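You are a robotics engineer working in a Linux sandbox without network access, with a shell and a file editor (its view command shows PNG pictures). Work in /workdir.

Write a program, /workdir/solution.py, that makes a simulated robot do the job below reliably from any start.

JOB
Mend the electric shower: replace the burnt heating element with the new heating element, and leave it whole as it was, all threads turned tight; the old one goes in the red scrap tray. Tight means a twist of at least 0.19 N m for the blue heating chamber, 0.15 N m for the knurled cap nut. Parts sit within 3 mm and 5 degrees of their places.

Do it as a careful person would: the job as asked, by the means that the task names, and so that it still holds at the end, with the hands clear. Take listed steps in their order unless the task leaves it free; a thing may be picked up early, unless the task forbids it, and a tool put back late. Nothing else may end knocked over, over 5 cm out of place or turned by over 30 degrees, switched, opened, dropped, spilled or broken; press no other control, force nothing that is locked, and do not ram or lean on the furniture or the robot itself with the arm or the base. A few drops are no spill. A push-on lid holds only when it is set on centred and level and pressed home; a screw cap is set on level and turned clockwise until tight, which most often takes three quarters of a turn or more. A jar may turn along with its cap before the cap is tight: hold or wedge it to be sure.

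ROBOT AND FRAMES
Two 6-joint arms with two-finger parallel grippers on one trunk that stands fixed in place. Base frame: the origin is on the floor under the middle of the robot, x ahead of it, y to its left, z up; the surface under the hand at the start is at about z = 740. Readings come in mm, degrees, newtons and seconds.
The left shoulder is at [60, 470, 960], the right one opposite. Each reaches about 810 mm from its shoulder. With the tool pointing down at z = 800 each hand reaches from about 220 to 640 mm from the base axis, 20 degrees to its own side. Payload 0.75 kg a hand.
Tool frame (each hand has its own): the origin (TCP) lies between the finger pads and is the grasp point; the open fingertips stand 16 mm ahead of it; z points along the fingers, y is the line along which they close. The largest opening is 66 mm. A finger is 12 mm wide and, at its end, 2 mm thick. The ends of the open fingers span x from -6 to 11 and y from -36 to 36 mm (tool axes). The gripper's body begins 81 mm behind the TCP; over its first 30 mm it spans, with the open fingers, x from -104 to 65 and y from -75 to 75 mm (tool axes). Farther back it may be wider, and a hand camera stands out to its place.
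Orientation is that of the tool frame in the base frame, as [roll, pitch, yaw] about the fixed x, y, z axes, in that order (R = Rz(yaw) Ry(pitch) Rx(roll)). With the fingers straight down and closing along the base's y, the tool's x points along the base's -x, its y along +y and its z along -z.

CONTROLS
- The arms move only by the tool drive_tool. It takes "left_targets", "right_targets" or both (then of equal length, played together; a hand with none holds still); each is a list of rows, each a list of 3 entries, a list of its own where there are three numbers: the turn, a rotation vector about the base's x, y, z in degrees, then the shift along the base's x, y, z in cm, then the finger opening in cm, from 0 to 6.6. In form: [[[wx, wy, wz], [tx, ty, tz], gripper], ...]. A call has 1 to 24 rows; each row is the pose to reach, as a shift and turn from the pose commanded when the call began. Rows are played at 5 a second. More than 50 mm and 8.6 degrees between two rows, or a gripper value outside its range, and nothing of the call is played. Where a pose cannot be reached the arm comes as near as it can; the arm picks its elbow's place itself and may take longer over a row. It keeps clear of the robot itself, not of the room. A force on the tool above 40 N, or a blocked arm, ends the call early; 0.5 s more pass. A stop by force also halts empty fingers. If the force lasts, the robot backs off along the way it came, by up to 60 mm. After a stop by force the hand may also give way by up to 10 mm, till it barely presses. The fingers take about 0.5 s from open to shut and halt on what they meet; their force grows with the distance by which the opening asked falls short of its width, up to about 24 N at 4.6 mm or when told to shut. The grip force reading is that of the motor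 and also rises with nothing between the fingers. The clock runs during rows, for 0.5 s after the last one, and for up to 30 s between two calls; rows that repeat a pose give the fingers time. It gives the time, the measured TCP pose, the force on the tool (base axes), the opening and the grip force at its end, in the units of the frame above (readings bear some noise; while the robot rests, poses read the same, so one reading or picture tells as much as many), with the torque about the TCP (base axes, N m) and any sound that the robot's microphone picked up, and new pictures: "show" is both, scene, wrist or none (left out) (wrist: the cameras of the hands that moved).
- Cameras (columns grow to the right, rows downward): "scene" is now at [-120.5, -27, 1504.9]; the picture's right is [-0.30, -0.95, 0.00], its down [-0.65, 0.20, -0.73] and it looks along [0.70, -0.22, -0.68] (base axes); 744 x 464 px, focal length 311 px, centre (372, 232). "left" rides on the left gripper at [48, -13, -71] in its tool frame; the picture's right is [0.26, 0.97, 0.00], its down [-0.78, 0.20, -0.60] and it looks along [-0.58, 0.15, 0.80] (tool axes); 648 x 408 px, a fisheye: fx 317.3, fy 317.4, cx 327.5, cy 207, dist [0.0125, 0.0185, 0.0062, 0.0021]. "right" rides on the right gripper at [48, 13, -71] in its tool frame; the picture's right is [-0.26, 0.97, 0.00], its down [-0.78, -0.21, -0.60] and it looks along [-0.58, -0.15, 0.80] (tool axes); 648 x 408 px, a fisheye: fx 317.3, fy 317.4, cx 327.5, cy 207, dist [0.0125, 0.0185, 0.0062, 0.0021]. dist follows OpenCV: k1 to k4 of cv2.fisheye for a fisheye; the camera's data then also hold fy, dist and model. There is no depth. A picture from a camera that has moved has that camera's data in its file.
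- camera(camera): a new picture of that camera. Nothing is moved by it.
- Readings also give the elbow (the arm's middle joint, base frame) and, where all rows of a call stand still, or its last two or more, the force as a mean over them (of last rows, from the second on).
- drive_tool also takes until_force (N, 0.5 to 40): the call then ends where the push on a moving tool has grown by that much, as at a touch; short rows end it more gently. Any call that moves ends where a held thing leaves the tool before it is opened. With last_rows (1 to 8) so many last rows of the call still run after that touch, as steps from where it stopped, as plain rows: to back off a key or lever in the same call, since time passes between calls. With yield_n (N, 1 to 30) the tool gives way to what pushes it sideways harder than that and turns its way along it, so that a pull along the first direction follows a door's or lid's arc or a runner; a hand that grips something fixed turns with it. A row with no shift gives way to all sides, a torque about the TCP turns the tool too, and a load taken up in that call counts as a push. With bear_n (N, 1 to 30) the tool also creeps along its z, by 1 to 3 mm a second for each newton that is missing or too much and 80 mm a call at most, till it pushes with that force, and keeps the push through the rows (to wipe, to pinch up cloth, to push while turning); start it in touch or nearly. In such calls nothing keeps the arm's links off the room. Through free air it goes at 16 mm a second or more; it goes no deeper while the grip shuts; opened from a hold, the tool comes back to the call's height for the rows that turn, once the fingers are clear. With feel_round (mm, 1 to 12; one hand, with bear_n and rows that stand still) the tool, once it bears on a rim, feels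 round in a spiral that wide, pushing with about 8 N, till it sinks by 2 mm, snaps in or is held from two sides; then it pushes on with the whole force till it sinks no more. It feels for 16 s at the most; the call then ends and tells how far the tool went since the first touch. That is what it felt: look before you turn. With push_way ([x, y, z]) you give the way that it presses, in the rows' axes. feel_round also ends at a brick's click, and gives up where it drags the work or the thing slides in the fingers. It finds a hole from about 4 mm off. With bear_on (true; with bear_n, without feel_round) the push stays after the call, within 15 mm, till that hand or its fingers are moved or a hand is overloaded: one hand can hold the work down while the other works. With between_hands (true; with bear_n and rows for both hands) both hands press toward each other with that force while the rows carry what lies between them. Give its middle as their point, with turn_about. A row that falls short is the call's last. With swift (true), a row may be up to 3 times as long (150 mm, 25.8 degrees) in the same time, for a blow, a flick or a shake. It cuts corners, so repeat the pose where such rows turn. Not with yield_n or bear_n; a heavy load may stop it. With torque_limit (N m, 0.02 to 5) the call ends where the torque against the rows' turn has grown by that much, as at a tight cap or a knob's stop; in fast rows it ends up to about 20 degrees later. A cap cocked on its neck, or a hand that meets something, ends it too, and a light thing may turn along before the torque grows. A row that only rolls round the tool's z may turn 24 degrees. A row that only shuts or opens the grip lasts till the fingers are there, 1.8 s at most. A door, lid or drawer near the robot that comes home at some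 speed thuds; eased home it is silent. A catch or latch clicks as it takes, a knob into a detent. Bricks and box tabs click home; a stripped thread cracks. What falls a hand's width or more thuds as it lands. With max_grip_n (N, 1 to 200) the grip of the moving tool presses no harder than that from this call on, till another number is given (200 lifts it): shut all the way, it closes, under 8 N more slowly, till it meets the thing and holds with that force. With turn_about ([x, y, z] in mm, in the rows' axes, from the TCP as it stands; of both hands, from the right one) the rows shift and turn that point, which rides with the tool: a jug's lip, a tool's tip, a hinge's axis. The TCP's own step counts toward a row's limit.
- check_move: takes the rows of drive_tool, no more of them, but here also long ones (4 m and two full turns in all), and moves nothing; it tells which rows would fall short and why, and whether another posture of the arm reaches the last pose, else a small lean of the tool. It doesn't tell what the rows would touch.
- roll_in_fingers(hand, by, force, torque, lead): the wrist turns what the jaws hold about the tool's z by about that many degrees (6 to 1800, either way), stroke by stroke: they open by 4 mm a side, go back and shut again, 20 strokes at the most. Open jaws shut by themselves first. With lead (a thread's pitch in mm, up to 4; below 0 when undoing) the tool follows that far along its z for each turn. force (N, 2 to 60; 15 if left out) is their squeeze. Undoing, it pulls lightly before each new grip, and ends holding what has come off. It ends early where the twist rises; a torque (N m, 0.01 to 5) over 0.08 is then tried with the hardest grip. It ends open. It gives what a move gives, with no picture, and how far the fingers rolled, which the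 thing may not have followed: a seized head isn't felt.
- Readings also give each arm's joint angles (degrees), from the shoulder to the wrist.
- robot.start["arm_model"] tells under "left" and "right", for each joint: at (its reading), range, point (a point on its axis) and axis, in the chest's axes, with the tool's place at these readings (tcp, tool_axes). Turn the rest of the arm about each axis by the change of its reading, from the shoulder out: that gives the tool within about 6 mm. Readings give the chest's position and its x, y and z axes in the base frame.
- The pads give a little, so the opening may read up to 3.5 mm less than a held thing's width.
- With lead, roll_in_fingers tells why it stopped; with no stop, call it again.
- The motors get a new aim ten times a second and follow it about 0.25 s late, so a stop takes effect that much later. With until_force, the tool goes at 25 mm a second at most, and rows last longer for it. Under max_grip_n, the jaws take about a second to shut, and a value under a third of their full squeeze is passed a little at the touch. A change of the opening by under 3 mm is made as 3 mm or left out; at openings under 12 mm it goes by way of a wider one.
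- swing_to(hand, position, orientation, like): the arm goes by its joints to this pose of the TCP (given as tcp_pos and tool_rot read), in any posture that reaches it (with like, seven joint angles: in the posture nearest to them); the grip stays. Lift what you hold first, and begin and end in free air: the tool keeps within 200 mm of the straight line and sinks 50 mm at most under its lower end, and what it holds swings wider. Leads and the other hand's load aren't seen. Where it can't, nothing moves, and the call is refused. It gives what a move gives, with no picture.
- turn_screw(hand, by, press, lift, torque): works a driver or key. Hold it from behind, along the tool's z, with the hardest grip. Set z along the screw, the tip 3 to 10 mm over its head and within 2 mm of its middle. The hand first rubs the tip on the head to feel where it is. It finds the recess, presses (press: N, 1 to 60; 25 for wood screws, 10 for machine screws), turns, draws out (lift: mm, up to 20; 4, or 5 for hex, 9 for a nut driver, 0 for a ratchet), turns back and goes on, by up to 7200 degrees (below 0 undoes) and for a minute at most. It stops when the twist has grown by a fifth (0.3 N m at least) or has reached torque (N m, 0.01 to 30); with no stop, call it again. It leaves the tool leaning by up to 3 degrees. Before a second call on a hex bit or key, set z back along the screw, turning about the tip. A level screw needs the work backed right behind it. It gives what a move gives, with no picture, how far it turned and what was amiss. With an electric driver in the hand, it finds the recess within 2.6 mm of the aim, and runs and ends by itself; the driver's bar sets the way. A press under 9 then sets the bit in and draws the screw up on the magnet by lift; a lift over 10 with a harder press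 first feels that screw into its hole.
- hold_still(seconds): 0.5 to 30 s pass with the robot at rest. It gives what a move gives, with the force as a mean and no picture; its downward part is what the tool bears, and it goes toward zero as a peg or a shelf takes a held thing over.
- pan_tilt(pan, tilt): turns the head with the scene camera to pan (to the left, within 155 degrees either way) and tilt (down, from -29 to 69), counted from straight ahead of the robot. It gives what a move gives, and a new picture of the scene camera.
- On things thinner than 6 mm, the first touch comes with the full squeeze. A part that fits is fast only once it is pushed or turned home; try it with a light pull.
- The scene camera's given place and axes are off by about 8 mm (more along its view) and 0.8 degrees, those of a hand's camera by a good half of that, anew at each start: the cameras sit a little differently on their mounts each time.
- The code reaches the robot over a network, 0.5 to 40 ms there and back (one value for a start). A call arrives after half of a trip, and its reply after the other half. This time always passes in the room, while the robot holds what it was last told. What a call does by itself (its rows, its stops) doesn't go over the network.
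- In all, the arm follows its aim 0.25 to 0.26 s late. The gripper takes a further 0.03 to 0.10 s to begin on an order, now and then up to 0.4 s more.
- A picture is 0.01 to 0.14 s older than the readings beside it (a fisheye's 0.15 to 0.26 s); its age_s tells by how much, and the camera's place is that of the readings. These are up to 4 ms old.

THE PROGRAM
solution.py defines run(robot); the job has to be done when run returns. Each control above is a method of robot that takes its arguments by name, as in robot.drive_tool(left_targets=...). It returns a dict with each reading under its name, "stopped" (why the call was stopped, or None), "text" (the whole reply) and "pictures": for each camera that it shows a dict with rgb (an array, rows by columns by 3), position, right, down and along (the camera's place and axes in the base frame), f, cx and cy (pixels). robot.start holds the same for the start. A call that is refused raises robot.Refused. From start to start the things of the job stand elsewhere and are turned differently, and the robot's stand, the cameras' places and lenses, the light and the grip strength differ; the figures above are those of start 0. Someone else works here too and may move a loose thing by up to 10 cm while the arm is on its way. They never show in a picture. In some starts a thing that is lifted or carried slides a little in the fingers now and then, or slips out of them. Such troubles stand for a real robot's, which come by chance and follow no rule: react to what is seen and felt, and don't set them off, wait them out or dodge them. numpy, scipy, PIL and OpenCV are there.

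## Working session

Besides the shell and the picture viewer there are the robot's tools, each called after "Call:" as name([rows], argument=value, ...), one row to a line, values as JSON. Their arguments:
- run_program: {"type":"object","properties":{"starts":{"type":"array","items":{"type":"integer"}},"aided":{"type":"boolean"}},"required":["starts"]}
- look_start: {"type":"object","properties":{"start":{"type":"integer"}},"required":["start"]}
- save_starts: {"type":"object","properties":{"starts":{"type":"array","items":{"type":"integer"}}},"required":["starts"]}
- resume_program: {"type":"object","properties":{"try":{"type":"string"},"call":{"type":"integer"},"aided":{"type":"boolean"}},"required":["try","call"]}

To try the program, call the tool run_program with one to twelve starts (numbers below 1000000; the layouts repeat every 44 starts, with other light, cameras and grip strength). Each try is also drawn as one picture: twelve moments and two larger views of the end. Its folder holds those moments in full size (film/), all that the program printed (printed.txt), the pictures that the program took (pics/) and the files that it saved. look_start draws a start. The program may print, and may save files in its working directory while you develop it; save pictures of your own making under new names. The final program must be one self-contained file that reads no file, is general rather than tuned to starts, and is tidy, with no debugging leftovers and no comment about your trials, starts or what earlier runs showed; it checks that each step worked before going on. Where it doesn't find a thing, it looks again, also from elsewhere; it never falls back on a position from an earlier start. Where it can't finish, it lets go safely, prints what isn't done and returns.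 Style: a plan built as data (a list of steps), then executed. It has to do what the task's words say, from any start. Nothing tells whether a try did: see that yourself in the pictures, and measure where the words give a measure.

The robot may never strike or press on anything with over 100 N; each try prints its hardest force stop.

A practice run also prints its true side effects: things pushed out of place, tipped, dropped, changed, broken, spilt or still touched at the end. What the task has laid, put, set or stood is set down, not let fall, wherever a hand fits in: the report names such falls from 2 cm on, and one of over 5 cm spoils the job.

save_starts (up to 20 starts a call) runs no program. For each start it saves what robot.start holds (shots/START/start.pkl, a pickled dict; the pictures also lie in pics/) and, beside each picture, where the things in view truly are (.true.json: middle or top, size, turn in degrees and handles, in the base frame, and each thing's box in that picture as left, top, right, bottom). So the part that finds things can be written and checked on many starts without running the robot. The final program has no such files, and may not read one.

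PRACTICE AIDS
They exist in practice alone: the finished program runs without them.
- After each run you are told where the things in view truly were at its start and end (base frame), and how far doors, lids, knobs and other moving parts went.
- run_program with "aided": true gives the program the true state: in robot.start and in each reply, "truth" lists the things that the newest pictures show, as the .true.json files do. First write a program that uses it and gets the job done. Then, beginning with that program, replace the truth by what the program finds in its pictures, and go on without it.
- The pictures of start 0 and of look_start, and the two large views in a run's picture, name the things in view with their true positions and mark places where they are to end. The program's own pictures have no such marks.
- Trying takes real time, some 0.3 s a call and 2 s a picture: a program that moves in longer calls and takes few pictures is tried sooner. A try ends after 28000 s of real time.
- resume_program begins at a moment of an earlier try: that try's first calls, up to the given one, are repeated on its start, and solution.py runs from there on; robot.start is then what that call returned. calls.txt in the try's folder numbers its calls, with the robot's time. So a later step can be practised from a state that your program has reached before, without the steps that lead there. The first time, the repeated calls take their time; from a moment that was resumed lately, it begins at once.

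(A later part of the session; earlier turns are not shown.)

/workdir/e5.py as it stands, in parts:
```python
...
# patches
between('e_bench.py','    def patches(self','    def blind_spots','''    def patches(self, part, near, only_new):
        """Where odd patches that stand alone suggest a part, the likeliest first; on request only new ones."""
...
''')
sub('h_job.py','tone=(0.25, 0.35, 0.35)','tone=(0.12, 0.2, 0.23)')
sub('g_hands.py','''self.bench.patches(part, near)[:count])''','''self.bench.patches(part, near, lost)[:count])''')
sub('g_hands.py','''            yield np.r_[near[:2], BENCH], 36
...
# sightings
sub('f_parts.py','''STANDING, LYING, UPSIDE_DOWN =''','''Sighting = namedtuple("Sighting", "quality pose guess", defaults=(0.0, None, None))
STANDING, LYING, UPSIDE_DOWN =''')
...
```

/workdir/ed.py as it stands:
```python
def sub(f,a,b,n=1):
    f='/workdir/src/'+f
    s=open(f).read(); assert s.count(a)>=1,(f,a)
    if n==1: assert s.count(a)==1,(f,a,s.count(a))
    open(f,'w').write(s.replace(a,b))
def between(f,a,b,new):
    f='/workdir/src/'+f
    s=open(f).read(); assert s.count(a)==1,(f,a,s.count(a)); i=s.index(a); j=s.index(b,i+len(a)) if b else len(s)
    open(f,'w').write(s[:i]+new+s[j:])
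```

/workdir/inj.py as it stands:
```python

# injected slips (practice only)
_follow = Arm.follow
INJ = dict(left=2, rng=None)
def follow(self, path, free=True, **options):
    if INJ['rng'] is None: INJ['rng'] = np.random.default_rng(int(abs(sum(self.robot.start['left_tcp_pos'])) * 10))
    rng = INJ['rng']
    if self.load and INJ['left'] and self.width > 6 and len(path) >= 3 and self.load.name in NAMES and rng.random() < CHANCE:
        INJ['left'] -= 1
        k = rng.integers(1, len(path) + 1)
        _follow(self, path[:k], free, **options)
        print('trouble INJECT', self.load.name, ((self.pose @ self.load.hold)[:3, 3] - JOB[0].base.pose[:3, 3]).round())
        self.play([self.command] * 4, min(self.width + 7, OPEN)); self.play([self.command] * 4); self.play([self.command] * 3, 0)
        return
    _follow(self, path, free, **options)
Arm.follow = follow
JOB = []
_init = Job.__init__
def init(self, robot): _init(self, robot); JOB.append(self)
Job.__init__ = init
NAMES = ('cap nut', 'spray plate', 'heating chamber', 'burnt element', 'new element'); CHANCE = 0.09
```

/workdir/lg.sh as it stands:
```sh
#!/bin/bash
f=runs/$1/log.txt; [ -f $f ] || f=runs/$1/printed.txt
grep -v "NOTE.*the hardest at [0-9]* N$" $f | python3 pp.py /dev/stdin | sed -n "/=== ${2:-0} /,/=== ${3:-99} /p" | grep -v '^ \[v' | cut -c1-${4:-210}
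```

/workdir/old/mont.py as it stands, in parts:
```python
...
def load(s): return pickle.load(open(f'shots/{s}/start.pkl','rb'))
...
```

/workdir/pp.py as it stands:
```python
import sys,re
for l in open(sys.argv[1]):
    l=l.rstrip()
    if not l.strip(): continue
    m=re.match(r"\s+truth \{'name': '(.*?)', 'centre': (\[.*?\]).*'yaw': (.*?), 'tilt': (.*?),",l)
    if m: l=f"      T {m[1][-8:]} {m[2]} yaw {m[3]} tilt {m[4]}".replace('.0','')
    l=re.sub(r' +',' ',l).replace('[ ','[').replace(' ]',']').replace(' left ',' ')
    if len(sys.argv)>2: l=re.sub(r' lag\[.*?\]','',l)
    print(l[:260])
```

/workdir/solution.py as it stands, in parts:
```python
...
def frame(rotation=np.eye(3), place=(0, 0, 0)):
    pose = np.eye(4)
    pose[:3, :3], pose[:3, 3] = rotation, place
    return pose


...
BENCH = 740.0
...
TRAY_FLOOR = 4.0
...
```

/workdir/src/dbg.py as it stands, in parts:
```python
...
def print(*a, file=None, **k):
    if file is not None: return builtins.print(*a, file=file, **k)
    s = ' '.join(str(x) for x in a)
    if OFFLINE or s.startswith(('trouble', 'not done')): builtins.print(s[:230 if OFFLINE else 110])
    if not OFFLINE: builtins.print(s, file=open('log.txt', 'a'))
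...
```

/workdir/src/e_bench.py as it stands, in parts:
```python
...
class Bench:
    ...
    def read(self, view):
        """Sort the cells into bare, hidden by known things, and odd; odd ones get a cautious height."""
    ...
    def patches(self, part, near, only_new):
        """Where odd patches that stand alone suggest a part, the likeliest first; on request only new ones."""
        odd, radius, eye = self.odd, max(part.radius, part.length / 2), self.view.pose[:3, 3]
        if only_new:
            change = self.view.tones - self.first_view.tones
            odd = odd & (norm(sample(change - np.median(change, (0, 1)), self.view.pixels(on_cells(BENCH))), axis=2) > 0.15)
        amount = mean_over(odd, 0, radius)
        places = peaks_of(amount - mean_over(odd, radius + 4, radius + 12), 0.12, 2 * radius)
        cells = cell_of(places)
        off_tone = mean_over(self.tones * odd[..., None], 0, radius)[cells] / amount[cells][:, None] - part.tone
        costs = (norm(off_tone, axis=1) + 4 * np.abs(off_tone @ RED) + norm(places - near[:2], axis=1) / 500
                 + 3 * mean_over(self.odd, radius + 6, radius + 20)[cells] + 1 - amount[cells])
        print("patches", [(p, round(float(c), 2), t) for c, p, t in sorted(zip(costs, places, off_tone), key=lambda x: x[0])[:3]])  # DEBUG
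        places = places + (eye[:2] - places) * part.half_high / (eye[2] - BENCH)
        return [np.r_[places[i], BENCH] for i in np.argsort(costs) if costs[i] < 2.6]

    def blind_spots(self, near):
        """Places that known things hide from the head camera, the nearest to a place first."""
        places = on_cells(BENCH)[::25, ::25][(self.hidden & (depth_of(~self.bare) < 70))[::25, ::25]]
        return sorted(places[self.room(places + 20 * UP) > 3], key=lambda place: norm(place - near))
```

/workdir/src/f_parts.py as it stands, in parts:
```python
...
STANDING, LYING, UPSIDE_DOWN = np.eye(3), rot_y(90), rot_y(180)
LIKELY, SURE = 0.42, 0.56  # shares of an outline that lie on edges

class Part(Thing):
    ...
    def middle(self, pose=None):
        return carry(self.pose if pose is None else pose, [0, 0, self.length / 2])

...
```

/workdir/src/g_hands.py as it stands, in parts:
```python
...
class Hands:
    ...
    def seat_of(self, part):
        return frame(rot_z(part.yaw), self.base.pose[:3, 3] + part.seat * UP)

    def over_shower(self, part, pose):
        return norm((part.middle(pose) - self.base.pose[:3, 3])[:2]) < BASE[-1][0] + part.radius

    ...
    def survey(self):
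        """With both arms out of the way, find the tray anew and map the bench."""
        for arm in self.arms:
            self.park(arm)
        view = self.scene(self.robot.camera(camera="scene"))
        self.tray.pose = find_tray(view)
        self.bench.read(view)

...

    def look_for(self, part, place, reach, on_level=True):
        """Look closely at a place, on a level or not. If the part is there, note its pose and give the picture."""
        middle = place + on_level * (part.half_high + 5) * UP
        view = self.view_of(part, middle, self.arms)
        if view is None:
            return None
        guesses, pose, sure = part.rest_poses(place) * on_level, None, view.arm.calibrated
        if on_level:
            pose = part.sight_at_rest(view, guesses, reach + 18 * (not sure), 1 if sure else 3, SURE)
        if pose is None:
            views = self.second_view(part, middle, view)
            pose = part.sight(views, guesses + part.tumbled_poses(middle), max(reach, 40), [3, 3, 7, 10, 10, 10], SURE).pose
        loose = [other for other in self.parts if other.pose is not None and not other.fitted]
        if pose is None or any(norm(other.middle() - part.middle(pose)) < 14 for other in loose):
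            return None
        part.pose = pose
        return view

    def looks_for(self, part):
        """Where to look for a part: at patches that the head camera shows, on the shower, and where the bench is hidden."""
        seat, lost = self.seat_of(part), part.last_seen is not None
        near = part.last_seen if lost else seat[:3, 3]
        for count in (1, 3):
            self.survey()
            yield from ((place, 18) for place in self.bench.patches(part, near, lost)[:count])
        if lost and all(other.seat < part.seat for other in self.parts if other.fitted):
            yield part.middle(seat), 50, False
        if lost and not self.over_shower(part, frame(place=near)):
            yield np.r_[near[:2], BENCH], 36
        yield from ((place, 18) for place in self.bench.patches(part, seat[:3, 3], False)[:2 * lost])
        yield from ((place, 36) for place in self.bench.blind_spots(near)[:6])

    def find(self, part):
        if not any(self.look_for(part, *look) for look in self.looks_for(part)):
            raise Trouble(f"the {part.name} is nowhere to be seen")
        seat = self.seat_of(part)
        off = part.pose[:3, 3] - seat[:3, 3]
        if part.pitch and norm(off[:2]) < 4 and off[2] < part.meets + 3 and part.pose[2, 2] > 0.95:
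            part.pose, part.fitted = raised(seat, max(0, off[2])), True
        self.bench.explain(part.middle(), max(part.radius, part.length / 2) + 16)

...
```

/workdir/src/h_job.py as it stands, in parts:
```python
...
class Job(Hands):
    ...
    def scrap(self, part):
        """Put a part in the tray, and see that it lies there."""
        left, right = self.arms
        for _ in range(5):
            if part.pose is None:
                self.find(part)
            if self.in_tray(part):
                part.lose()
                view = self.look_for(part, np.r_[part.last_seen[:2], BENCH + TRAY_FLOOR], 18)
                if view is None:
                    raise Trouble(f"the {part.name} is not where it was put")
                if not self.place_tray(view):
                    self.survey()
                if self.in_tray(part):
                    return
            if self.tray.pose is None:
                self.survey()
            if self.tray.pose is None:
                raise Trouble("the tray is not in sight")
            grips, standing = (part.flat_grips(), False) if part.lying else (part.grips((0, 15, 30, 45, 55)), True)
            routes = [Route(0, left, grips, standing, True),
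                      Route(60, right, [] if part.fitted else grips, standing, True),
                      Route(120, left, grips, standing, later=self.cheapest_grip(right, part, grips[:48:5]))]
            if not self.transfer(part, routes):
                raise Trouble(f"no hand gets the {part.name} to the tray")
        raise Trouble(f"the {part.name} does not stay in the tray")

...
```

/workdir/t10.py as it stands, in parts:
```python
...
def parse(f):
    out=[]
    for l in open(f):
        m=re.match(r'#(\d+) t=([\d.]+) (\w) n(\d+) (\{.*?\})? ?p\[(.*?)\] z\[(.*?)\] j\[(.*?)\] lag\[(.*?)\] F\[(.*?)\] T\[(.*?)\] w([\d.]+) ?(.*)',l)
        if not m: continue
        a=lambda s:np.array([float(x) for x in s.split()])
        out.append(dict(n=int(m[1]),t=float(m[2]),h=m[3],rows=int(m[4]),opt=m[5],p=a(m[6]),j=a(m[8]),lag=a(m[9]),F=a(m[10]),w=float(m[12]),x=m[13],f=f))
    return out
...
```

```bash
cd /workdir && cat > t28.py <<'E'
import pickle, numpy as np
np.set_printoptions(precision=2,suppress=True,linewidth=200)
out=pickle.load(open('meas.pkl','rb'))
def false(o):
    run,step,n,name,q,held,P=o[:7]
    if '027_start57' in run and name=='new element': return np.hypot(*(P[:2,3]-[262,63]))>25
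    if '028_start233' in run: return P[0,3]>450
    return None if ('027_start101' in run and step>=9) or ('027_start54' in run and step>=10) or '025_start13' in run or '025_start17' in run else False
groups={}
for o in out:
    f=false(o)
    if f is None: continue
    groups.setdefault((o[3],'held' if o[5] else 'FALSE' if f else 'rest'),[]).append(o)
for k,g in sorted(groups.items()):
    M=np.array([o[7:11] for o in g]); 
    print(k,len(g)); 
    for j,nm in enumerate('A B.5 B.3 C'.split()): 
        s=np.sort(M[:,j]); print('    ',nm,'max' if k[1]=='FALSE' else 'min',s[::-1][:6] if k[1]=='FALSE' else s[:6],'med',np.median(s).round(2))
E
python3 t28.py
```

```text
('burnt element', 'held') 29
     A min [0.56 0.57 0.61 0.64 0.66 0.7 ] med 0.74
     B.5 min [0.47 0.49 0.5  0.56 0.58 0.59] med 0.66
     B.3 min [0.42 0.44 0.45 0.51 0.52 0.53] med 0.61
     C min [0.43 0.45 0.47 0.55 0.55 0.59] med 0.66
('burnt element', 'rest') 100
     A min [0.52 0.65 0.66 0.67 0.68 0.68] med 0.8
     B.5 min [0.46 0.5  0.52 0.53 0.54 0.57] med 0.68
     B.3 min [0.38 0.41 0.42 0.44 0.47 0.48] med 0.59
     C min [0.38 0.51 0.52 0.55 0.56 0.56] med 0.71
('cap nut', 'held') 41
     A min [0.74 0.75 0.78 0.79 0.82 0.82] med 0.89
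     B.5 min [0.61 0.65 0.65 0.69 0.72 0.72] med 0.8
     B.3 min [0.55 0.57 0.61 0.62 0.64 0.64] med 0.72
     C min [0.67 0.68 0.69 0.71 0.74 0.75] med 0.85
('cap nut', 'rest') 42
     A min [0.59 0.68 0.72 0.74 0.78 0.8 ] med 0.88
     B.5 min [0.38 0.62 0.65 0.66 0.69 0.7 ] med 0.81
     B.3 min [0.3  0.51 0.53 0.54 0.57 0.6 ] med 0.75
     C min [0.45 0.59 0.64 0.67 0.69 0.73] med 0.84
('heating chamber', 'held') 43
     A min [0.43 0.63 0.63 0.64 0.65 0.66] med 0.74
     B.5 min [0.4  0.55 0.57 0.6  0.62 0.63] med 0.73
     B.3 min [0.35 0.49 0.53 0.57 0.59 0.6 ] med 0.69
     C min [0.33 0.53 0.55 0.56 0.56 0.59] med 0.69
('heating chamber', 'rest') 43
     A min [0.56 0.7  0.72 0.72 0.73 0.75] med 0.82
     B.5 min [0.47 0.66 0.69 0.7  0.72 0.73] med 0.8
     B.3 min [0.44 0.62 0.66 0.67 0.68 0.69] med 0.77
     C min [0.44 0.62 0.64 0.65 0.68 0.7 ] med 0.77
('new element', 'FALSE') 19
     A max [0.64 0.58 0.57 0.55 0.54 0.54] med 0.52
     B.5 max [0.52 0.46 0.45 0.44 0.43 0.43] med 0.41
     B.3 max [0.48 0.42 0.4  0.39 0.39 0.39] med 0.35
     C max [0.51 0.48 0.47 0.45 0.45 0.42] med 0.35
('new element', 'held') 56
     A min [0.5  0.59 0.62 0.65 0.67 0.67] med 0.76
     B.5 min [0.4  0.48 0.53 0.54 0.57 0.57] med 0.66
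     B.3 min [0.29 0.4  0.44 0.44 0.45 0.45] med 0.58
     C min [0.31 0.42 0.52 0.53 0.55 0.55] med 0.67
('new element', 'rest') 51
     A min [0.55 0.62 0.68 0.7  0.71 0.71] med 0.81
     B.5 min [0.44 0.49 0.53 0.58 0.61 0.62] med 0.7
     B.3 min [0.39 0.4  0.48 0.5  0.52 0.53] med 0.6
     C min [0.38 0.52 0.54 0.61 0.61 0.62] med 0.73
```

```bash
cd /workdir && cat > e6.py <<'E'
from ed import *
sub('e_bench.py','''"""Where odd patches that stand alone suggest a part, the likeliest first; on request only new ones."""''','''"""(Cost, place) pairs where odd patches suggest a part, the likeliest first; on request only new ones."""''')
sub('e_bench.py','''return [np.r_[places[i], BENCH] for i in''','''return [(costs[i], np.r_[places[i], BENCH]) for i in''')
sub('f_parts.py','LIKELY, SURE = 0.42, 0.56','LIKELY, SURE, CERTAIN = 0.42, 0.56, 0.62')
sub('g_hands.py','def look_for(self, part, place, reach, on_level=True):','def look_for(self, part, place, reach, least, on_level=True):')
sub('g_hands.py','1 if sure else 3, SURE)','1 if sure else 3, least)')
sub('g_hands.py','[3, 3, 7, 10, 10, 10], SURE).pose','[3, 3, 7, 10, 10, 10], least).pose')
between('g_hands.py','    def looks_for','    def find(','''    def looks_for(self, part):
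        """Where to look for a part: at patches that the head camera shows, on the shower, and where the bench is hidden."""
        seat, lost = self.seat_of(part), part.last_seen is not None
        near = part.last_seen if lost else seat[:3, 3]

        def patches(count, only_new):
            self.survey()
            return [(place, 18, SURE if cost < 1.6 else CERTAIN) for cost, place in self.bench.patches(part, near, only_new)[:count]]

        yield from patches(1, lost)
        yield from patches(3, lost)
        if lost and all(other.seat < part.seat for other in self.parts if other.fitted):
            yield part.middle(seat), 50, SURE, False
        if lost and not self.over_shower(part, frame(place=near)):
            yield np.r_[near[:2], BENCH], 36, SURE
        yield from ((place, 36, CERTAIN) for place in self.bench.blind_spots(near)[:12])
        yield from patches(3, False)

''')
sub('h_job.py','BENCH + TRAY_FLOOR], 18)','BENCH + TRAY_FLOOR], 18, SURE)')
E
python3 e6.py && ./mk.sh && cat inj.py >> solution.py && python3 -c "import ast;ast.parse(open('/workdir/solution.py').read())"
```

```text
(no output)
```

Call:
run_program(starts=[45,46,47,48,49,51,52,56])

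```text
start 45: the program ran to its end; ended at 818 s after 508 calls; force stops 0; side effects: none; picture: runs/029_start45/film.png
truly, at the start (base frame, mm): grey spray plate middle [425.0, 45.0, 840.0], turned -90.0 degrees; new heating element middle [270.0, 22.0, 749.0], turned -171.0 degrees; knurled cap nut middle [425.0, 45.0, 868.0], turned -90.0 degrees; scrap top [354.0, -153.0, 744.0], turned -36.0 degrees; red scrap tray middle [354.0, -153.0, 752.0], turned -36.0 degrees; leaflet middle [679.0, -6.0, 873.0], turned -76.0 degrees; notched timber block middle [310.0, -400.0, 765.0], turned -86.0 degrees
truly, at the end (base frame, mm): grey spray plate middle [425.0, 44.0, 840.0], turned -91.0 degrees; knurled cap nut middle [425.0, 45.0, 868.0], turned -18.0 degrees; burnt heating element middle [354.0, -155.0, 767.0], turned -141.0 degrees; scrap top [354.0, -153.0, 744.0], turned -36.0 degrees; notched timber block middle [310.0, -400.0, 765.0], turned -86.0 degrees; punched steel stud middle [465.0, -440.0, 757.0], turned -3.0 degrees; yellow conduit middle [394.0, -635.0, 762.0], turned -90.0 degrees; head track middle [310.0, -660.0, 755.0], turned -92.0 degrees; red grommet middle [480.0, -360.0, 749.0], turned -90.0 degrees
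trouble INJECT new element [ -7.  42. 101.]
trouble (plug in the new element): the new element slipped from the fingers
trouble INJECT new element [-41. 127.  12.]

start 46: the program ran to its end; ended at 701 s after 441 calls; force stops 0; side effects: none; picture: runs/029_start46/film.png
truly, at the start (base frame, mm): grey spray plate middle [475.0, 195.0, 840.0], turned -90.0 degrees; new heating element middle [409.0, 80.0, 749.0], turned -47.0 degrees; knurled cap nut middle [475.0, 195.0, 868.0], turned -90.0 degrees; scrap top [391.0, -78.0, 744.0], turned -67.0 degrees; red scrap tray middle [391.0, -78.0, 752.0], turned -67.0 degrees; notched timber block middle [360.0, -250.0, 765.0], turned -86.0 degrees; red grommet middle [530.0, -210.0, 749.0], turned -90.0 degrees; punched steel stud middle [515.0, -290.0, 757.0], turned -3.0 degrees
truly, at the end (base frame, mm): grey spray plate middle [474.0, 195.0, 840.0], turned -90.0 degrees; knurled cap nut middle [475.0, 195.0, 868.0], turned -148.0 degrees; burnt heating element middle [393.0, -80.0, 767.0], turned -127.0 degrees; scrap top [391.0, -78.0, 744.0], turned -67.0 degrees; head track middle [360.0, -510.0, 755.0], turned -92.0 degrees; yellow conduit middle [444.0, -485.0, 762.0], turned -90.0 degrees; notched timber block middle [360.0, -250.0, 765.0], turned -86.0 degrees; punched steel stud middle [515.0, -290.0, 757.0], turned -3.0 degrees
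trouble INJECT heating chamber [-20.  53. 135.]
trouble (take off the heating chamber): the heating chamber slipped from the fingers
trouble INJECT new element [ 1. -1. 60.]
trouble (screw on the heating chamber): the heating chamber lies askew in the fingers

start 47: the program ran to its end; ended at 723 s after 479 calls; force stops 0; side effects: none; picture: runs/029_start47/film.png
truly, at the start (base frame, mm): grey spray plate middle [475.0, 95.0, 840.0], turned -90.0 degrees; new heating element middle [379.0, -27.0, 749.0], turned -177.0 degrees; knurled cap nut middle [475.0, 95.0, 868.0], turned -90.0 degrees; scrap top [482.0, -68.0, 744.0], turned -105.0 degrees; red scrap tray middle [482.0, -68.0, 752.0], turned -105.0 degrees; notched timber block middle [360.0, -350.0, 765.0], turned -86.0 degrees
truly, at the end (base frame, mm): grey spray plate middle [475.0, 94.0, 840.0], turned -91.0 degrees; knurled cap nut middle [475.0, 95.0, 868.0], turned -129.0 degrees; burnt heating element middle [479.0, -68.0, 767.0], turned -151.0 degrees; scrap top [482.0, -68.0, 744.0], turned -105.0 degrees; notched timber block middle [360.0, -350.0, 765.0], turned -86.0 degrees; head track middle [360.0, -610.0, 755.0], turned -92.0 degrees; yellow conduit middle [444.0, -585.0, 762.0], turned -90.0 degrees; punched steel stud middle [515.0, -390.0, 757.0], turned -3.0 degrees; red grommet middle [530.0, -310.0, 749.0], turned -90.0 degrees
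trouble INJECT spray plate [  0.   1. 114.]
trouble (take off the spray plate): the spray plate slipped from the fingers
trouble INJECT burnt element [ 0.  2. 70.]

start 48: the program ran to its end; ended at 711 s after 458 calls; force stops 0; side effects: none; picture: runs/029_start48/film.png
truly, at the start (base frame, mm): grey spray plate middle [425.0, 145.0, 840.0], turned -90.0 degrees; new heating element middle [314.0, 136.0, 749.0], turned 166.0 degrees; knurled cap nut middle [425.0, 145.0, 868.0], turned -90.0 degrees; scrap top [356.0, -16.0, 744.0], turned 148.0 degrees; red scrap tray middle [356.0, -16.0, 752.0], turned 148.0 degrees; notched timber block middle [310.0, -300.0, 765.0], turned -86.0 degrees; red grommet middle [480.0, -260.0, 749.0], turned -90.0 degrees; punched steel stud middle [465.0, -340.0, 757.0], turned -3.0 degrees
truly, at the end (base frame, mm): grey spray plate middle [426.0, 145.0, 840.0], turned -90.0 degrees; knurled cap nut middle [425.0, 145.0, 868.0], turned 149.0 degrees; burnt heating element middle [356.0, -21.0, 767.0], turned -179.0 degrees; scrap top [356.0, -16.0, 744.0], turned 148.0 degrees; head track middle [310.0, -560.0, 755.0], turned -92.0 degrees; yellow conduit middle [394.0, -535.0, 762.0], turned -90.0 degrees; notched timber block middle [310.0, -300.0, 765.0], turned -86.0 degrees; punched steel stud middle [465.0, -340.0, 757.0], turned -3.0 degrees; red grommet middle [480.0, -260.0, 749.0], turned -90.0 degrees
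trouble INJECT new element [-116.  -31.   24.]
trouble (stand the new element ready): the new element slipped from the fingers
trouble INJECT heating chamber [ 36. 225.   1.]

start 49: the program ran to its end; ended at 647 s after 416 calls; force stops 0; side effects: none; picture: runs/029_start49/film.png
truly, at the start (base frame, mm): grey spray plate middle [425.0, 45.0, 840.0], turned -90.0 degrees; new heating element middle [314.0, 60.0, 749.0], turned -102.0 degrees; knurled cap nut middle [425.0, 45.0, 868.0], turned -90.0 degrees; scrap top [371.0, -178.0, 744.0], turned -37.0 degrees; red scrap tray middle [371.0, -178.0, 752.0], turned -37.0 degrees; leaflet middle [604.0, -72.0, 873.0], turned -88.0 degrees; notched timber block middle [310.0, -400.0, 765.0], turned -86.0 degrees; red grommet middle [480.0, -360.0, 749.0], turned -90.0 degrees; punched steel stud middle [465.0, -440.0, 757.0], turned -3.0 degrees
truly, at the end (base frame, mm): grey spray plate middle [425.0, 44.0, 840.0], turned -92.0 degrees; knurled cap nut middle [425.0, 45.0, 868.0], turned -31.0 degrees; burnt heating element middle [384.0, -169.0, 767.0], turned -141.0 degrees; scrap top [371.0, -178.0, 744.0], turned -37.0 degrees; notched timber block middle [310.0, -400.0, 765.0], turned -86.0 degrees; punched steel stud middle [465.0, -440.0, 757.0], turned -3.0 degrees; yellow conduit middle [394.0, -635.0, 762.0], turned -90.0 degrees; head track middle [310.0, -660.0, 755.0], turned -92.0 degrees; red grommet middle [480.0, -360.0, 749.0], turned -90.0 degrees

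start 51: the program ran to its end; ended at 620 s after 405 calls; force stops 0; side effects: none; picture: runs/029_start51/film.png
truly, at the start (base frame, mm): grey spray plate middle [425.0, 95.0, 840.0], turned -90.0 degrees; new heating element middle [399.0, -5.0, 749.0], turned -67.0 degrees; knurled cap nut middle [425.0, 95.0, 868.0], turned -90.0 degrees; scrap top [318.0, -164.0, 744.0], turned -75.0 degrees; red scrap tray middle [318.0, -164.0, 752.0], turned -75.0 degrees; notched timber block middle [310.0, -350.0, 765.0], turned -86.0 degrees; red grommet middle [480.0, -310.0, 749.0], turned -90.0 degrees
truly, at the end (base frame, mm): grey spray plate middle [426.0, 95.0, 840.0], turned -91.0 degrees; knurled cap nut middle [425.0, 95.0, 868.0], turned 148.0 degrees; burnt heating element middle [315.0, -153.0, 767.0], turned -179.0 degrees; scrap top [318.0, -164.0, 744.0], turned -75.0 degrees; notched timber block middle [310.0, -350.0, 765.0], turned -86.0 degrees; yellow conduit middle [394.0, -585.0, 762.0], turned -90.0 degrees; head track middle [310.0, -610.0, 755.0], turned -92.0 degrees; punched steel stud middle [465.0, -390.0, 757.0], turned -3.0 degrees; red grommet middle [480.0, -310.0, 749.0], turned -90.0 degrees
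trouble INJECT heating chamber [ 90. 171.  10.]

start 52: the program ran to its end; ended at 1047 s after 638 calls; force stops 0; side effects: none; picture: runs/029_start52/film.png
truly, at the start (base frame, mm): grey spray plate middle [475.0, 95.0, 840.0], turned -90.0 degrees; new heating element middle [391.0, -11.0, 749.0], turned -145.0 degrees; knurled cap nut middle [475.0, 95.0, 868.0], turned -90.0 degrees; scrap top [471.0, -122.0, 744.0], turned 164.0 degrees; red scrap tray middle [471.0, -122.0, 752.0], turned 164.0 degrees; notched timber block middle [360.0, -350.0, 765.0], turned -86.0 degrees; red grommet middle [530.0, -310.0, 749.0], turned -90.0 degrees; punched steel stud middle [515.0, -390.0, 757.0], turned -3.0 degrees
truly, at the end (base frame, mm): grey spray plate middle [474.0, 96.0, 840.0], turned -90.0 degrees; knurled cap nut middle [475.0, 95.0, 868.0], turned -160.0 degrees; burnt heating element middle [479.0, -112.0, 767.0], turned -159.0 degrees; scrap top [471.0, -122.0, 744.0], turned 164.0 degrees; notched timber block middle [360.0, -350.0, 765.0], turned -86.0 degrees; head track middle [360.0, -610.0, 755.0], turned -92.0 degrees; yellow conduit middle [444.0, -585.0, 762.0], turned -90.0 degrees; punched steel stud middle [515.0, -390.0, 757.0], turned -3.0 degrees; red grommet middle [530.0, -310.0, 749.0], turned -90.0 degrees
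trouble (stand the new element ready): the new element needs another grip
trouble (stand the new element ready): the new element is not where it was
trouble (take off the cap nut): the fingers missed the cap nut
trouble (take off the cap nut): the cap nut is not where it was
trouble (take off the cap nut): the left arm was stopped in row 6 (left hand): the held thing left the tool; t
trouble INJECT spray plate [-97. 238.  39.]
trouble (take off the spray plate): the spray plate slipped from the fingers
trouble INJECT heating chamber [ 93. 156.  33.]
trouble (plug in the new element): the new element is not where it was

start 56: the program ran to its end; ended at 1062 s after 541 calls; force stops 0; side effects: none; picture: runs/029_start56/film.png
truly, at the start (base frame, mm): grey spray plate middle [475.0, 95.0, 840.0], turned -90.0 degrees; new heating element middle [316.0, -132.0, 749.0], turned -36.0 degrees; knurled cap nut middle [475.0, 95.0, 868.0], turned -90.0 degrees; scrap top [453.0, -104.0, 744.0], turned 27.0 degrees; red scrap tray middle [453.0, -104.0, 752.0], turned 27.0 degrees; notched timber block middle [360.0, -350.0, 765.0], turned -86.0 degrees; red grommet middle [530.0, -310.0, 749.0], turned -90.0 degrees; punched steel stud middle [515.0, -390.0, 757.0], turned -3.0 degrees
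truly, at the end (base frame, mm): grey spray plate middle [475.0, 95.0, 840.0], turned -90.0 degrees; new heating element middle [341.0, 129.0, 763.0], turned -19.0 degrees; blue heating chamber middle [475.0, 95.0, 828.0], turned -90.0 degrees; knurled cap nut middle [113.0, -131.0, 56.0], turned -67.0 degrees; scrap top [453.0, -104.0, 744.0], turned 27.0 degrees; notched timber block middle [360.0, -350.0, 765.0], turned -86.0 degrees; head track middle [360.0, -610.0, 755.0], turned -92.0 degrees; yellow conduit middle [444.0, -585.0, 762.0], turned -90.0 degrees; punched steel stud middle [515.0, -390.0, 757.0], turned -3.0 degrees; red grommet middle [530.0, -310.0, 749.0], turned -90.0 degrees
trouble INJECT cap nut [ -2.   2. 147.]
trouble (take off the cap nut): the cap nut slipped from the fingers
trouble INJECT cap nut [-63. -23. 167.]
trouble (take off the cap nut): the cap nut slipped from the fingers
trouble (take off the cap nut): no hand can get at the cap nut
trouble (take off the cap nut): the cap nut is not where it was
trouble (take off the cap nut): the cap nut is not where it was
trouble (take off the cap nut): the cap nut is not where it was
trouble (take off the cap nut): the cap nut is not where it was
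trouble (take off the cap nut): the cap nut is not where it was
not done: take off the cap nut; take off the spray plate; take off the heating chamber; see how the burnt elem
```

```bash
cd /workdir && ./lg.sh 029_start52 3 5 180 | grep -v '^tray'
```

```text
=== 3 stand the new element ready: call 54 t=None cpu=4
patches [(array([400., -28.]), 0.8, array([0.01, 0.01, 0.02])), (array([640., 88.]), 1.34, array([-0.03, -0.04, -0.03])), (array([698., 268.]), 2.24, array([0.03, 0.05, 0.05]))]
 sight new element [(0.8, 0.02), (0.61, 0.02), (0.51, 1.0), (0.48, 1.0), (0.48, -0.11)] p[397.56 -36.12 749.07] z[-0.55 0.83 0.02] yaw-146.4
 choose new element 71.6 ('left', 25, 'p[382.75 -18.34 756.84] z[0. -0. -1.] yaw33.6', 66.0)
 sight new element [(0.75, 0.02), (0.75, 0.03), (0.74, 0.02)] p[398.22 -36.24 748.21] z[-0.56 0.83 0.02] yaw-146.2
 gripped [0.86 -1.61 3.62] t=96.9 p[384.2 -20.14 759.62] tilt[0.31 -0.38] F[1.7 -1.8 0.4] T[0.04 0.07 -0.03] w44.7
 sight new element [(0.65, 0.01)] p[462.23 278.1 781.01] z[-0.77 -0.64 0.01] yaw-50.2
 hold changed by [0.33 -0.14 -0.54 -0.85 -1.03 -0.49]
 set down [445.73 261.75 760.18] True t=111.3 p[444.85 263.73 759.91] tilt[-0.71 1.21] F[-1.7 0.9 8.3] T[0.04 0.22 0.02] w44.7
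 choose new element 12.6 ('left', 0, 'p[426.33 251.9 756.97] z[0.54 0.45 -0.71] yaw-140.0', 38.0)
 sight new element [(0.52, 0.03), (0.39, 0.02), (0.37, 0.02)] p[474.12 290.63 748.37] z[-0.67 -0.74 0.03] yaw-42.2
trouble (stand the new element ready): the new element needs another grip
 choose new element 34.4 ('left', 25, 'p[457.66 272.49 756.37] z[0. 0. -1.] yaw-132.2', 36.0)
 sight new element [(0.23, 0.02), (0.2, 0.02), (0.18, 0.02)] p[470.15 285.62 748.57] z[-0.7 -0.71 0.02] yaw-44.6
trouble (stand the new element ready): the new element is not where it was
patches [(array([266., 318.]), 3.87, array([-0.61, -0.7 , -0.82])), (array([272., 200.]), 4.14, array([-0.59, -0.71, -0.84])), (array([676., 788.]), 4.9, array([-0.41, -0.35, -0.3]
patches [(array([264., -98.]), 4.11, array([-0.57, -0.64, -0.73])), (array([268., 40.]), 4.12, array([-0.59, -0.69, -0.82])), (array([674., 786.]), 4.89, array([-0.39, -0.33, -0.28
 sight new element [(0.58, 1.0), (0.54, -0.11), (0.53, 0.02), (0.51, 0.03), (0.51, 1.0)] p[486.58 286.1 739.65] z[-0. -0. 1.] yaw159.5
done: stand the new element ready
=== 4 take off the cap nut: call 98 t=None cpu=16
trouble (take off the cap nut): the fingers missed the cap nut
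patches [(array([644., 128.]), 1.55, array([0.33, 0.33, 0.33])), (array([640., 82.]), 1.79, array([0.29, 0.27, 0.26])), (array([258., -118.]), 3.65, array([-0.32, -0.41, -0.52]))]
 sight cap nut [(0.23, 0.0), (0.16, -0.0), (0.14, -0.0), (0.14, 1.0), (0.12, 0.0)] p[645.4 106.43 757.47] z[-0.05 1. 0.] yaw93.1
 sight cap nut [(0.34, 0.95), (0.34, 0.94), (0.31, 0.94), (0.31, -0.19), (0.3, 0.94)] p[665.35 110.77 756.24] z[0.27 -0.17 0.95] yaw-40.0
patches [(array([644., 130.]), 1.55, array([0.33, 0.32, 0.32])), (array([642., 80.]), 1.81, array([0.28, 0.26, 0.25])), (array([270., -112.]), 3.78, array([-0.33, -0.43, -0.53]))]
 sight cap nut [(0.22, 0.0), (0.21, 1.0), (0.15, -0.0), (0.14, -0.0), (0.13, 0.0)] p[644.11 126.16 757.76] z[-0.04 1. 0.] yaw92.6
 sight cap nut [(0.4, 0.67), (0.39, 0.67), (0.34, 0.67), (0.31, 0.94), (0.3, 0.95)] p[648.65 147.79 747.26] z[0.74 0.03 0.67] yaw-0.2
 sight cap nut [(0.3, 0.0), (0.22, 0.0), (0.22, -0.0), (0.19, -0.0), (0.15, 1.0)] p[626.18 80.54 757.35] z[-0.99 -0.12 0.] yaw-174.1
 sight cap nut [(0.42, -0.25), (0.41, 0.88), (0.4, 0.75), (0.37, 0.67), (0.34, 0.67)] p[668.99 113.72 759.01] z[-0.97 -0.05 -0.25] yaw7.5
 sight cap nut [(0.57, 0.94), (0.57, 1.0), (0.53, 0.92), (0.51, 0.96), (0.51, 0.82)] p[465.4 87.06 858.05] z[0.26 0.23 0.94] yaw40.0
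 choose cap nut 33.5 ('left', 0, 'p[470.38 91.62 876.34] z[-0.26 -0.23 -0.94] yaw-171.5', 54)
 sight cap nut [(0.33, 0.94)] p[472.11 75.74 857.79] z[0.26 0.23 0.94] yaw39.1
trouble (take off the cap nut): the cap nut is not where it was
patches [(array([642., 130.]), 1.7, array([0.33, 0.31, 0.31])), (array([650., 82.]), 1.82, array([0.31, 0.28, 0.28])), (array([270., -112.]), 3.79, array([-0.31, -0.41, -0.52]))]
 sight cap nut [(0.18, 0.0), (0.14, 1.0), (0.13, 0.0), (0.13, 0.0), (0.13, -0.0)] p[644.66 109.47 757.56] z[-0.04 1. 0.] yaw92.4
 sight cap nut [(0.3, 0.96), (0.29, 0.95), (0.29, 1.0), (0.27, 0.94), (0.27, 0.93)] p[665.13 109.4 755.73] z[0.25 -0.1 0.96] yaw-20.0
patches [(array([640., 130.]), 1.64, array([0.33, 0.31, 0.31])), (array([646., 82.]), 1.72, array([0.3 , 0.28, 0.27])), (array([266., 44.]), 3.76, array([-0.37, -0.49, -0.64]))]
 sight cap nut [(0.23, 1.0), (0.2, 0.0), (0.18, 0.0), (0.1, 0.0), (0.08, 0.0)] p[647.55 124.32 739.56] z[0. -0. 1.] yaw0.0
 sight cap nut [(0.39, 0.67), (0.38, 0.67), (0.38, 0.67), (0.3, 0.96), (0.3, 0.95)] p[642.34 92.82 757.48] z[0.74 0.03 0.67] yaw-0.2
 sight cap nut [(0.23, 0.0), (0.21, 1.0), (0.13, -0.0), (0.13, -0.0), (0.12, 0.0)] p[623.46 66.68 757.71] z[0.98 0.21 0.] yaw11.9
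 sight cap nut [(0.54, -0.23), (0.53, 0.23), (0.45, 0.17), (0.3, 0.06), (0.28, 0.93)] p[686.57 84.41 758.64] z[-0.97 -0.05 -0.23] yaw1.4
 sight cap nut [(0.59, 0.95), (0.57, 1.0), (0.56, 0.92), (0.56, 0.9), (0.54, 0.95)] p[467.48 82.96 857.39] z[0.16 0.28 0.95] yaw60.0
 choose cap nut 32.8 ('left', 0, 'p[470.56 88.51 875.83] z[-0.16 -0.28 -0.95] yaw60.0', 54)
 sight cap nut [(0.42, 0.95)] p[474.07 91.17 857.54] z[0.16 0.28 0.95] yaw60.0
 gripped [-1.46 -0.29 0.56] t=362.4 p[475.69 96.42 876.54] tilt[-9.22 -16.3] F[3.3 -1.3 0.1] T[0.1 0.04 -0.05] w32.5
 NOTE 364.6 stopped in row 6 (left hand): the held thing the tool; the commanded pose is now the measured one
trouble (take off the cap nut): the arm was stopped in row 6 (left hand): the held thing the tool; the commanded pose is now the measured one
 sight cap nut [(0.37, 1.0)] p[334.31 84.39 770.85] z[0.01 0.01 1.] yaw40.5
 sight cap nut [(0.5, 0.96), (0.47, 0.91), (0.45, 0.96), (0.23, 0.92), (0.21, 1.0)] p[334.45 84.07 773.23] z[-0.22 -0.19 0.96] yaw40.4
 set down [335.15 83.29 759.71] False t=381.0 p[338.58 83.62 755.87] tilt[0.39 -0.3] F[-4.5 8. 17.4] T[0.27 0.25 0.] w14.8
patches [(array([316., 60.]), 1.11, array([0.26, 0.27, 0.26])), (array([262., 64.]), 3.43, array([-0.33, -0.45, -0.59])), (array([260., -120.]), 3.57, array([-0.35, -0.44, -0.55]))
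 sight cap nut [(0.44, -0.0), (0.44, 1.0), (0.42, 0.0), (0.42, 0.0), (0.4, -0.0)] p[320.21 62.05 758.01] z[-0.65 0.76 -0.] yaw-49.2
 sight cap nut [(0.53, 1.0), (0.49, 0.91), (0.49, -0.02), (0.46, 0.9), (0.45, 0.09)] p[314.92 62.37 735.68] z[0.01 -0.03 1.] yaw1.8
patches [(array([316., 60.]), 1.09, array([0.25, 0.26, 0.25])), (array([266., -110.]), 3.54, array([-0.3 , -0.39, -0.5])), (array([266., -66.]), 3.58, array([-0.36, -0.45, -0.58]))
 sight cap nut [(0.45, -0.0), (0.42, 0.0), (0.41, 1.0), (0.41, -0.0), (0.4, -0.0)] p[318.29 58.89 757.87] z[-0.52 0.86 -0.] yaw-59.1
 sight cap nut [(0.47, 0.07), (0.46, -0.07), (0.44, 0.92), (0.44, 0.91), (0.42, 0.94)] p[320.19 81.3 756.81] z[0.66 -0.74 0.07] yaw-47.7
 sight cap nut [(0.76, 1.0), (0.75, 0.98), (0.74, 0.99), (0.74, 1.0), (0.73, 1.0)] p[470.41 86.06 857.63] z[-0.03 0.03 1.] yaw3.9
 pulled 0.3 t=507.3 p[469.42 87.28 885.89] tilt[-0.2 0.42] F[4.2 -3.8 -27.1] T[-0.13 -0.28 0.02] w34.5
 pulled 10.4 t=519.0 p[469.58 87.36 896.44] tilt[-0.34 0.43] F[0.8 0.1 -1.4] T[-0.08 -0.06 -0.03] w33.9
 sight cap nut [(0.94, 1.0)] p[444.43 227.65 770.13] z[-0.01 0. 1.] yaw-99.7
 hold changed by [0.44 0.67 -0.04 0.18 -0.42 0.01]
 set down [443.99 227.96 758.81] True t=530.8 p[445.44 226.84 758.48] tilt[0.44 -0.45] F[-5.7 4.7 13.4] T[0.22 0.28 0.01] w33.9
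done: take off the cap nut
=== 5 take off the spray plate: call 294 t=534.2 cpu=67
```

```bash
cd /workdir && ./lg.sh 029_start56 4 5 180 | grep -v '^tray' | head -60
```

```text
=== 4 take off the cap nut: call 103 t=146.8 cpu=15
 pulled 3.3 t=220.8 p[480.49 100.57 889.12] tilt[-0.67 0.26] F[1.9 -1.4 -17.2] T[-0.12 -0.08 -0.03] w34.9
 pulled 8.8 t=234.2 p[480.74 100.23 894.39] tilt[-0.25 -0.14] F[0.8 0.2 -2.6] T[-0.11 -0.02 0.] w34.0
trouble INJECT cap nut [-2. 2. 147.]
trouble (take off the cap nut): the cap nut slipped from the fingers
patches [(array([284., 416.]), 4.19, array([-0.27, -0.39, -0.54])), (array([768., 838.]), 5.36, array([0.39, 0.37, 0.3])), (array([680., 802.]), 5.48, array([0.42, 0.45, 0.47]))]
patches [(array([286., 22.]), 3.63, array([-0.33, -0.45, -0.61])), (array([284., 414.]), 4.13, array([-0.29, -0.41, -0.55])), (array([274., 370.]), 4.4, array([-0.4 , -0.5 , -0.65]
 sight cap nut [(0.88, 0.91), (0.87, 0.9), (0.85, 0.91), (0.84, 0.91), (0.64, 0.95)] p[475.91 100.54 865.41] z[-0.39 0.14 0.91] yaw140.0
 choose cap nut 14.8 ('left', 0, 'p[468.26 103.28 883.14] z[0.39 -0.14 -0.91] yaw156.3', 54)
 sight cap nut [(0.81, 0.91)] p[476.03 100.6 865.66] z[-0.4 0.12 0.91] yaw142.2
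 gripped [0.07 -0.26 -0.97] t=273.9 p[468.34 102.76 882.42] tilt[22.43 -7.51] F[0.3 0.1 1.] T[-0.01 0. -0.01] w33.8
trouble INJECT cap nut [-63. -23. 167.]
 NOTE 281.2 heard: thud
trouble (take off the cap nut): the cap nut slipped from the fingers
patches [(array([286., 22.]), 3.53, array([-0.35, -0.48, -0.64])), (array([284., 414.]), 4.12, array([-0.28, -0.4 , -0.53])), (array([282., 388.]), 4.18, array([-0.42, -0.53, -0.66
patches [(array([286., 22.]), 3.51, array([-0.35, -0.47, -0.63])), (array([284., 414.]), 4.12, array([-0.28, -0.4 , -0.54])), (array([274., 370.]), 4.38, array([-0.39, -0.5 , -0.65
 sight cap nut [(0.35, -1.0), (0.3, -1.0), (0.3, 0.94), (0.28, 0.91), (0.28, 0.9)] p[471.09 107.66 888.51] z[-0.03 -0.04 -1.] yaw179.8
 sight cap nut [(0.45, 0.0), (0.41, 0.0), (0.39, 0.0), (0.39, -0.0), (0.17, 1.0)] p[398.6 95.72 757.71] z[0.99 0.13 0.] yaw7.6
 sight cap nut [(0.49, 0.89), (0.49, 0.71), (0.45, 0.9), (0.44, 0.91), (0.42, 0.01)] p[430.47 94.96 735.86] z[0.45 0.1 0.89] yaw20.2
 sight cap nut [(0.38, 0.0), (0.3, -0.0), (0.3, -0.0), (0.26, -0.0), (0.19, 1.0)] p[398.92 41.44 757.32] z[1. -0. 0.] yaw-0.9
 sight cap nut [(0.47, -0.12), (0.41, 0.66), (0.41, 0.88), (0.38, -0.04), (0.38, 0.88)] p[407.01 90.29 763.98] z[0.99 0.01 -0.12] yaw-173.7
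 sight cap nut [(0.49, -0.0), (0.34, 0.0), (0.31, -0.0), (0.22, 0.0), (0.16, 1.0)] p[412.38 150.03 757.73] z[-0.98 0.22 -0.] yaw-13.1
 sight cap nut [(0.46, 0.87), (0.44, 0.89), (0.43, -0.01), (0.43, 0.01), (0.41, 0.72)] p[425.46 113.4 745.91] z[0.48 -0.1 0.87] yaw0.5
 sight cap nut [(0.4, -0.0), (0.39, 0.0), (0.33, -0.0), (0.3, -0.0), (0.26, 1.0)] p[341.14 131.29 757.51] z[0.91 -0.4 -0.] yaw156.6
 sight cap nut [(0.42, -0.01), (0.42, -0.0), (0.4, 0.94), (0.38, 0.91), (0.37, 0.96)] p[352.17 137.88 754.7] z[-0.35 -0.94 -0.01] yaw76.0
 sight cap nut [(0.51, 0.0), (0.43, 0.0), (0.42, 0.0), (0.33, 0.0), (0.31, 1.0)] p[538.78 81.62 757.95] z[0.75 -0.66 0.] yaw-40.8
 sight cap nut [(0.47, 0.73), (0.47, 0.73), (0.39, 0.74), (0.36, 0.72), (0.35, -0.0)] p[483.72 44.81 760.37] z[-0.16 0.66 0.73] yaw99.9
 sight cap nut [(0.6, -0.0), (0.59, -0.0), (0.4, 1.0), (0.38, 0.0), (0.37, -0.0)] p[555.36 161.03 757.71] z[-1. -0.01 -0.] yaw0.4
 sight cap nut [(0.5, 0.65), (0.49, -0.01), (0.48, -0.01), (0.45, 0.63), (0.43, -0.05)] p[488.56 151.63 756.09] z[-0.14 -0.75 0.65] yaw-100.0
 sight cap nut [(0.3, 0.0), (0.3, -0.0), (0.27, -0.0), (0.26, 0.0), (0.19, 1.0)] p[492. -45.75 758.32] z[-0.93 -0.37 0.] yaw-159.0
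 sight cap nut [(0.47, -0.02), (0.39, 0.02), (0.35, 0.91), (0.35, 0.76), (0.33, 0.85)] p[441.7 -41.92 760.81] z[0.47 -0.88 -0.02] yaw118.8
 sight cap nut [(0.49, -0.0), (0.36, -0.0), (0.32, 0.0), (0.29, -0.0)] p[540.26 109.06 758.1] z[-0.22 0.97 -0.] yaw-77.1
 sight cap nut [(0.47, 1.0), (0.45, 0.75), (0.43, 0.75), (0.43, 0.77), (0.43, 0.79)] p[533.67 118.38 737.38] z[0.03 -0.02 1.] yaw-0.1
 sight cap nut [(0.54, 0.0), (0.53, 0.01), (0.52, 0.01), (0.45, -0.0), (0.38, 1.0)] p[571.07 86.54 757.21] z[-1. -0.01 0.] yaw179.6
 sight cap nut [(0.47, 0.02), (0.4, -0.02), (0.39, -0.02), (0.37, 0.03), (0.35, -0.03)] p[535.68 24.72 760.87] z[-0.01 1. 0.02] yaw93.4
 sight cap nut [(0.45, -0.0), (0.43, 0.0), (0.34, -0.0), (0.33, -0.0), (0.28, 1.0)] p[532.44 125.88 757.81] z[0.98 0.21 -0.] yaw-175.0
 sight cap nut [(0.47, 0.12), (0.43, -0.12), (0.42, -0.12), (0.41, 0.04), (0.35, 0.13)] p[540.95 177.07 756.06] z[0.01 -0.99 0.12] yaw-92.8
 sight cap nut [(0.43, 0.0), (0.42, -0.0), (0.38, 0.0), (0.36, -0.0), (0.26, 1.0)] p[405.52 -88.28 758.28] z[0.89 0.45 0.] yaw27.3
 sight cap nut [(0.47, -0.04), (0.44, 0.04), (0.37, 0.05), (0.35, 0.07), (0.34, -0.06)] p[418.84 -79.75 761.54] z[-0.89 -0.45 -0.04] yaw25.6
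 sight cap nut [(0.58, -0.01), (0.34, 1.0), (0.33, -0.0), (0.3, 0.0), (0.23, -0.0)] p[426.46 -116.95 757.92] z[0.88 0.47 -0.01] yaw-152.3
 sight cap nut [(0.51, 0.92), (0.49, 0.78), (0.48, 0.71), (0.47, 0.91), (0.46, 0.93)] p[501.04 -123.63 747.38] z[0.29 0.28 0.92] yaw60.2
patches [(array([708., 232.]), 2.54, array([0.23, 0.21, 0.16])), (array([244., -62.]), 2.56, array([0.03, 0.02, 0.01])), (array([244., 20.]), 2.56, array([-0.05, -0.07, -0.09]))]
 sight cap nut [(0.58, -0.0), (0.45, 0.01), (0.37, -0.01), (0.33, -0.0), (0.29, 1.0)] p[690.63 223.97 756.93] z[0.22 0.98 -0.] yaw-102.4
 sight cap nut [(0.55, 0.75), (0.49, 0.78), (0.47, -0.06), (0.47, -0.06), (0.45, 0.06)] p[675.18 224.98 747.29] z[0.66 -0.11 0.75] yaw-20.1
 sight cap nut [(0.44, -0.0), (0.38, 0.0), (0.37, -0.0), (0.31, 1.0), (0.3, -0.0)] p[249.62 -61.11 758.07] z[0.07 1. -0.] yaw-93.8
 sight cap nut [(0.41, 0.09), (0.38, 0.04), (0.37, 0.01), (0.36, 0.01), (0.34, 0.78)] p[199.87 -28.16 758.29] z[0.71 -0.7 0.09] yaw-46.1
 sight cap nut [(0.75, 0.0), (0.75, 0.0), (0.74, -0.0), (0.38, 0.0), (0.21, 1.0)] p[225.86 24.17 756.87] z[0.27 0.96 0.] yaw74.6
 choose cap nut inf None
trouble (take off the cap nut): no hand can get at the cap nut
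patches [(array([286., 22.]), 3.52, array([-0.35, -0.47, -0.63])), (array([286., 302.]), 3.82, array([-0.3 , -0.43, -0.59])), (array([282., 416.]), 4.22, array([-0.28, -0.4 , -0.55
patches [(array([282., 22.]), 3.65, array([-0.33, -0.46, -0.61])), (array([284., 412.]), 4.04, array([-0.28, -0.4 , -0.54])), (array([282., 388.]), 4.12, array([-0.41, -0.51, -0.64
 sight cap nut [(0.46, -1.0), (0.3, 0.76), (0.29, 1.0), (0.29, 0.75), (0.28, 1.0)] p[469.41 107.46 891.08] z[-0. 0. -1.] yaw180.0
 sight cap nut [(0.41, 0.0), (0.4, -0.0), (0.38, 0.0), (0.34, 1.0), (0.33, 0.0)] p[452.33 119.1 758.18] z[-0.92 0.4 0.] yaw156.1
 sight cap nut [(0.5, 0.89), (0.48, 0.71), (0.47, 0.71), (0.46, 0.65), (0.44, 0.9)] p[430.59 93.25 735.32] z[0.45 0.08 0.89] yaw-0.3
 sight cap nut [(0.35, -0.0), (0.26, -0.0), (0.25, 0.0), (0.2, -0.0), (0.17, 1.0)] p[415.36 41.74 757.58] z[-1. -0.01 -0.] yaw-0.3
 sight cap nut [(0.47, -0.12), (0.44, 0.67), (0.41, 0.89), (0.39, 0.89), (0.37, -0.02)] p[407.09 89.5 764.61] z[0.99 0.01 -0.12] yaw-173.5
 sight cap nut [(0.42, -0.0), (0.39, -0.0), (0.37, -0.0), (0.3, 0.0), (0.24, 1.0)] p[412.72 150.19 757.61] z[-0.98 0.22 -0.] yaw-12.5
 sight cap nut [(0.47, -0.0), (0.46, 0.87), (0.46, 0.88), (0.45, 0.0), (0.43, 0.88)] p[405.82 108.43 758.34] z[1. 0.01 -0.] yaw179.4
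 sight cap nut [(0.49, -0.0), (0.46, -0.0), (0.45, 0.0), (0.44, 0.0), (0.23, 1.0)] p[338.37 130.83 757.25] z[0.97 -0.23 -0.] yaw169.4
 sight cap nut [(0.43, 0.02), (0.43, -0.02), (0.41, -0.01), (0.39, 0.9), (0.39, 0.93)] p[346.95 123.32 754.11] z[0.35 0.94 0.02] yaw69.5
```

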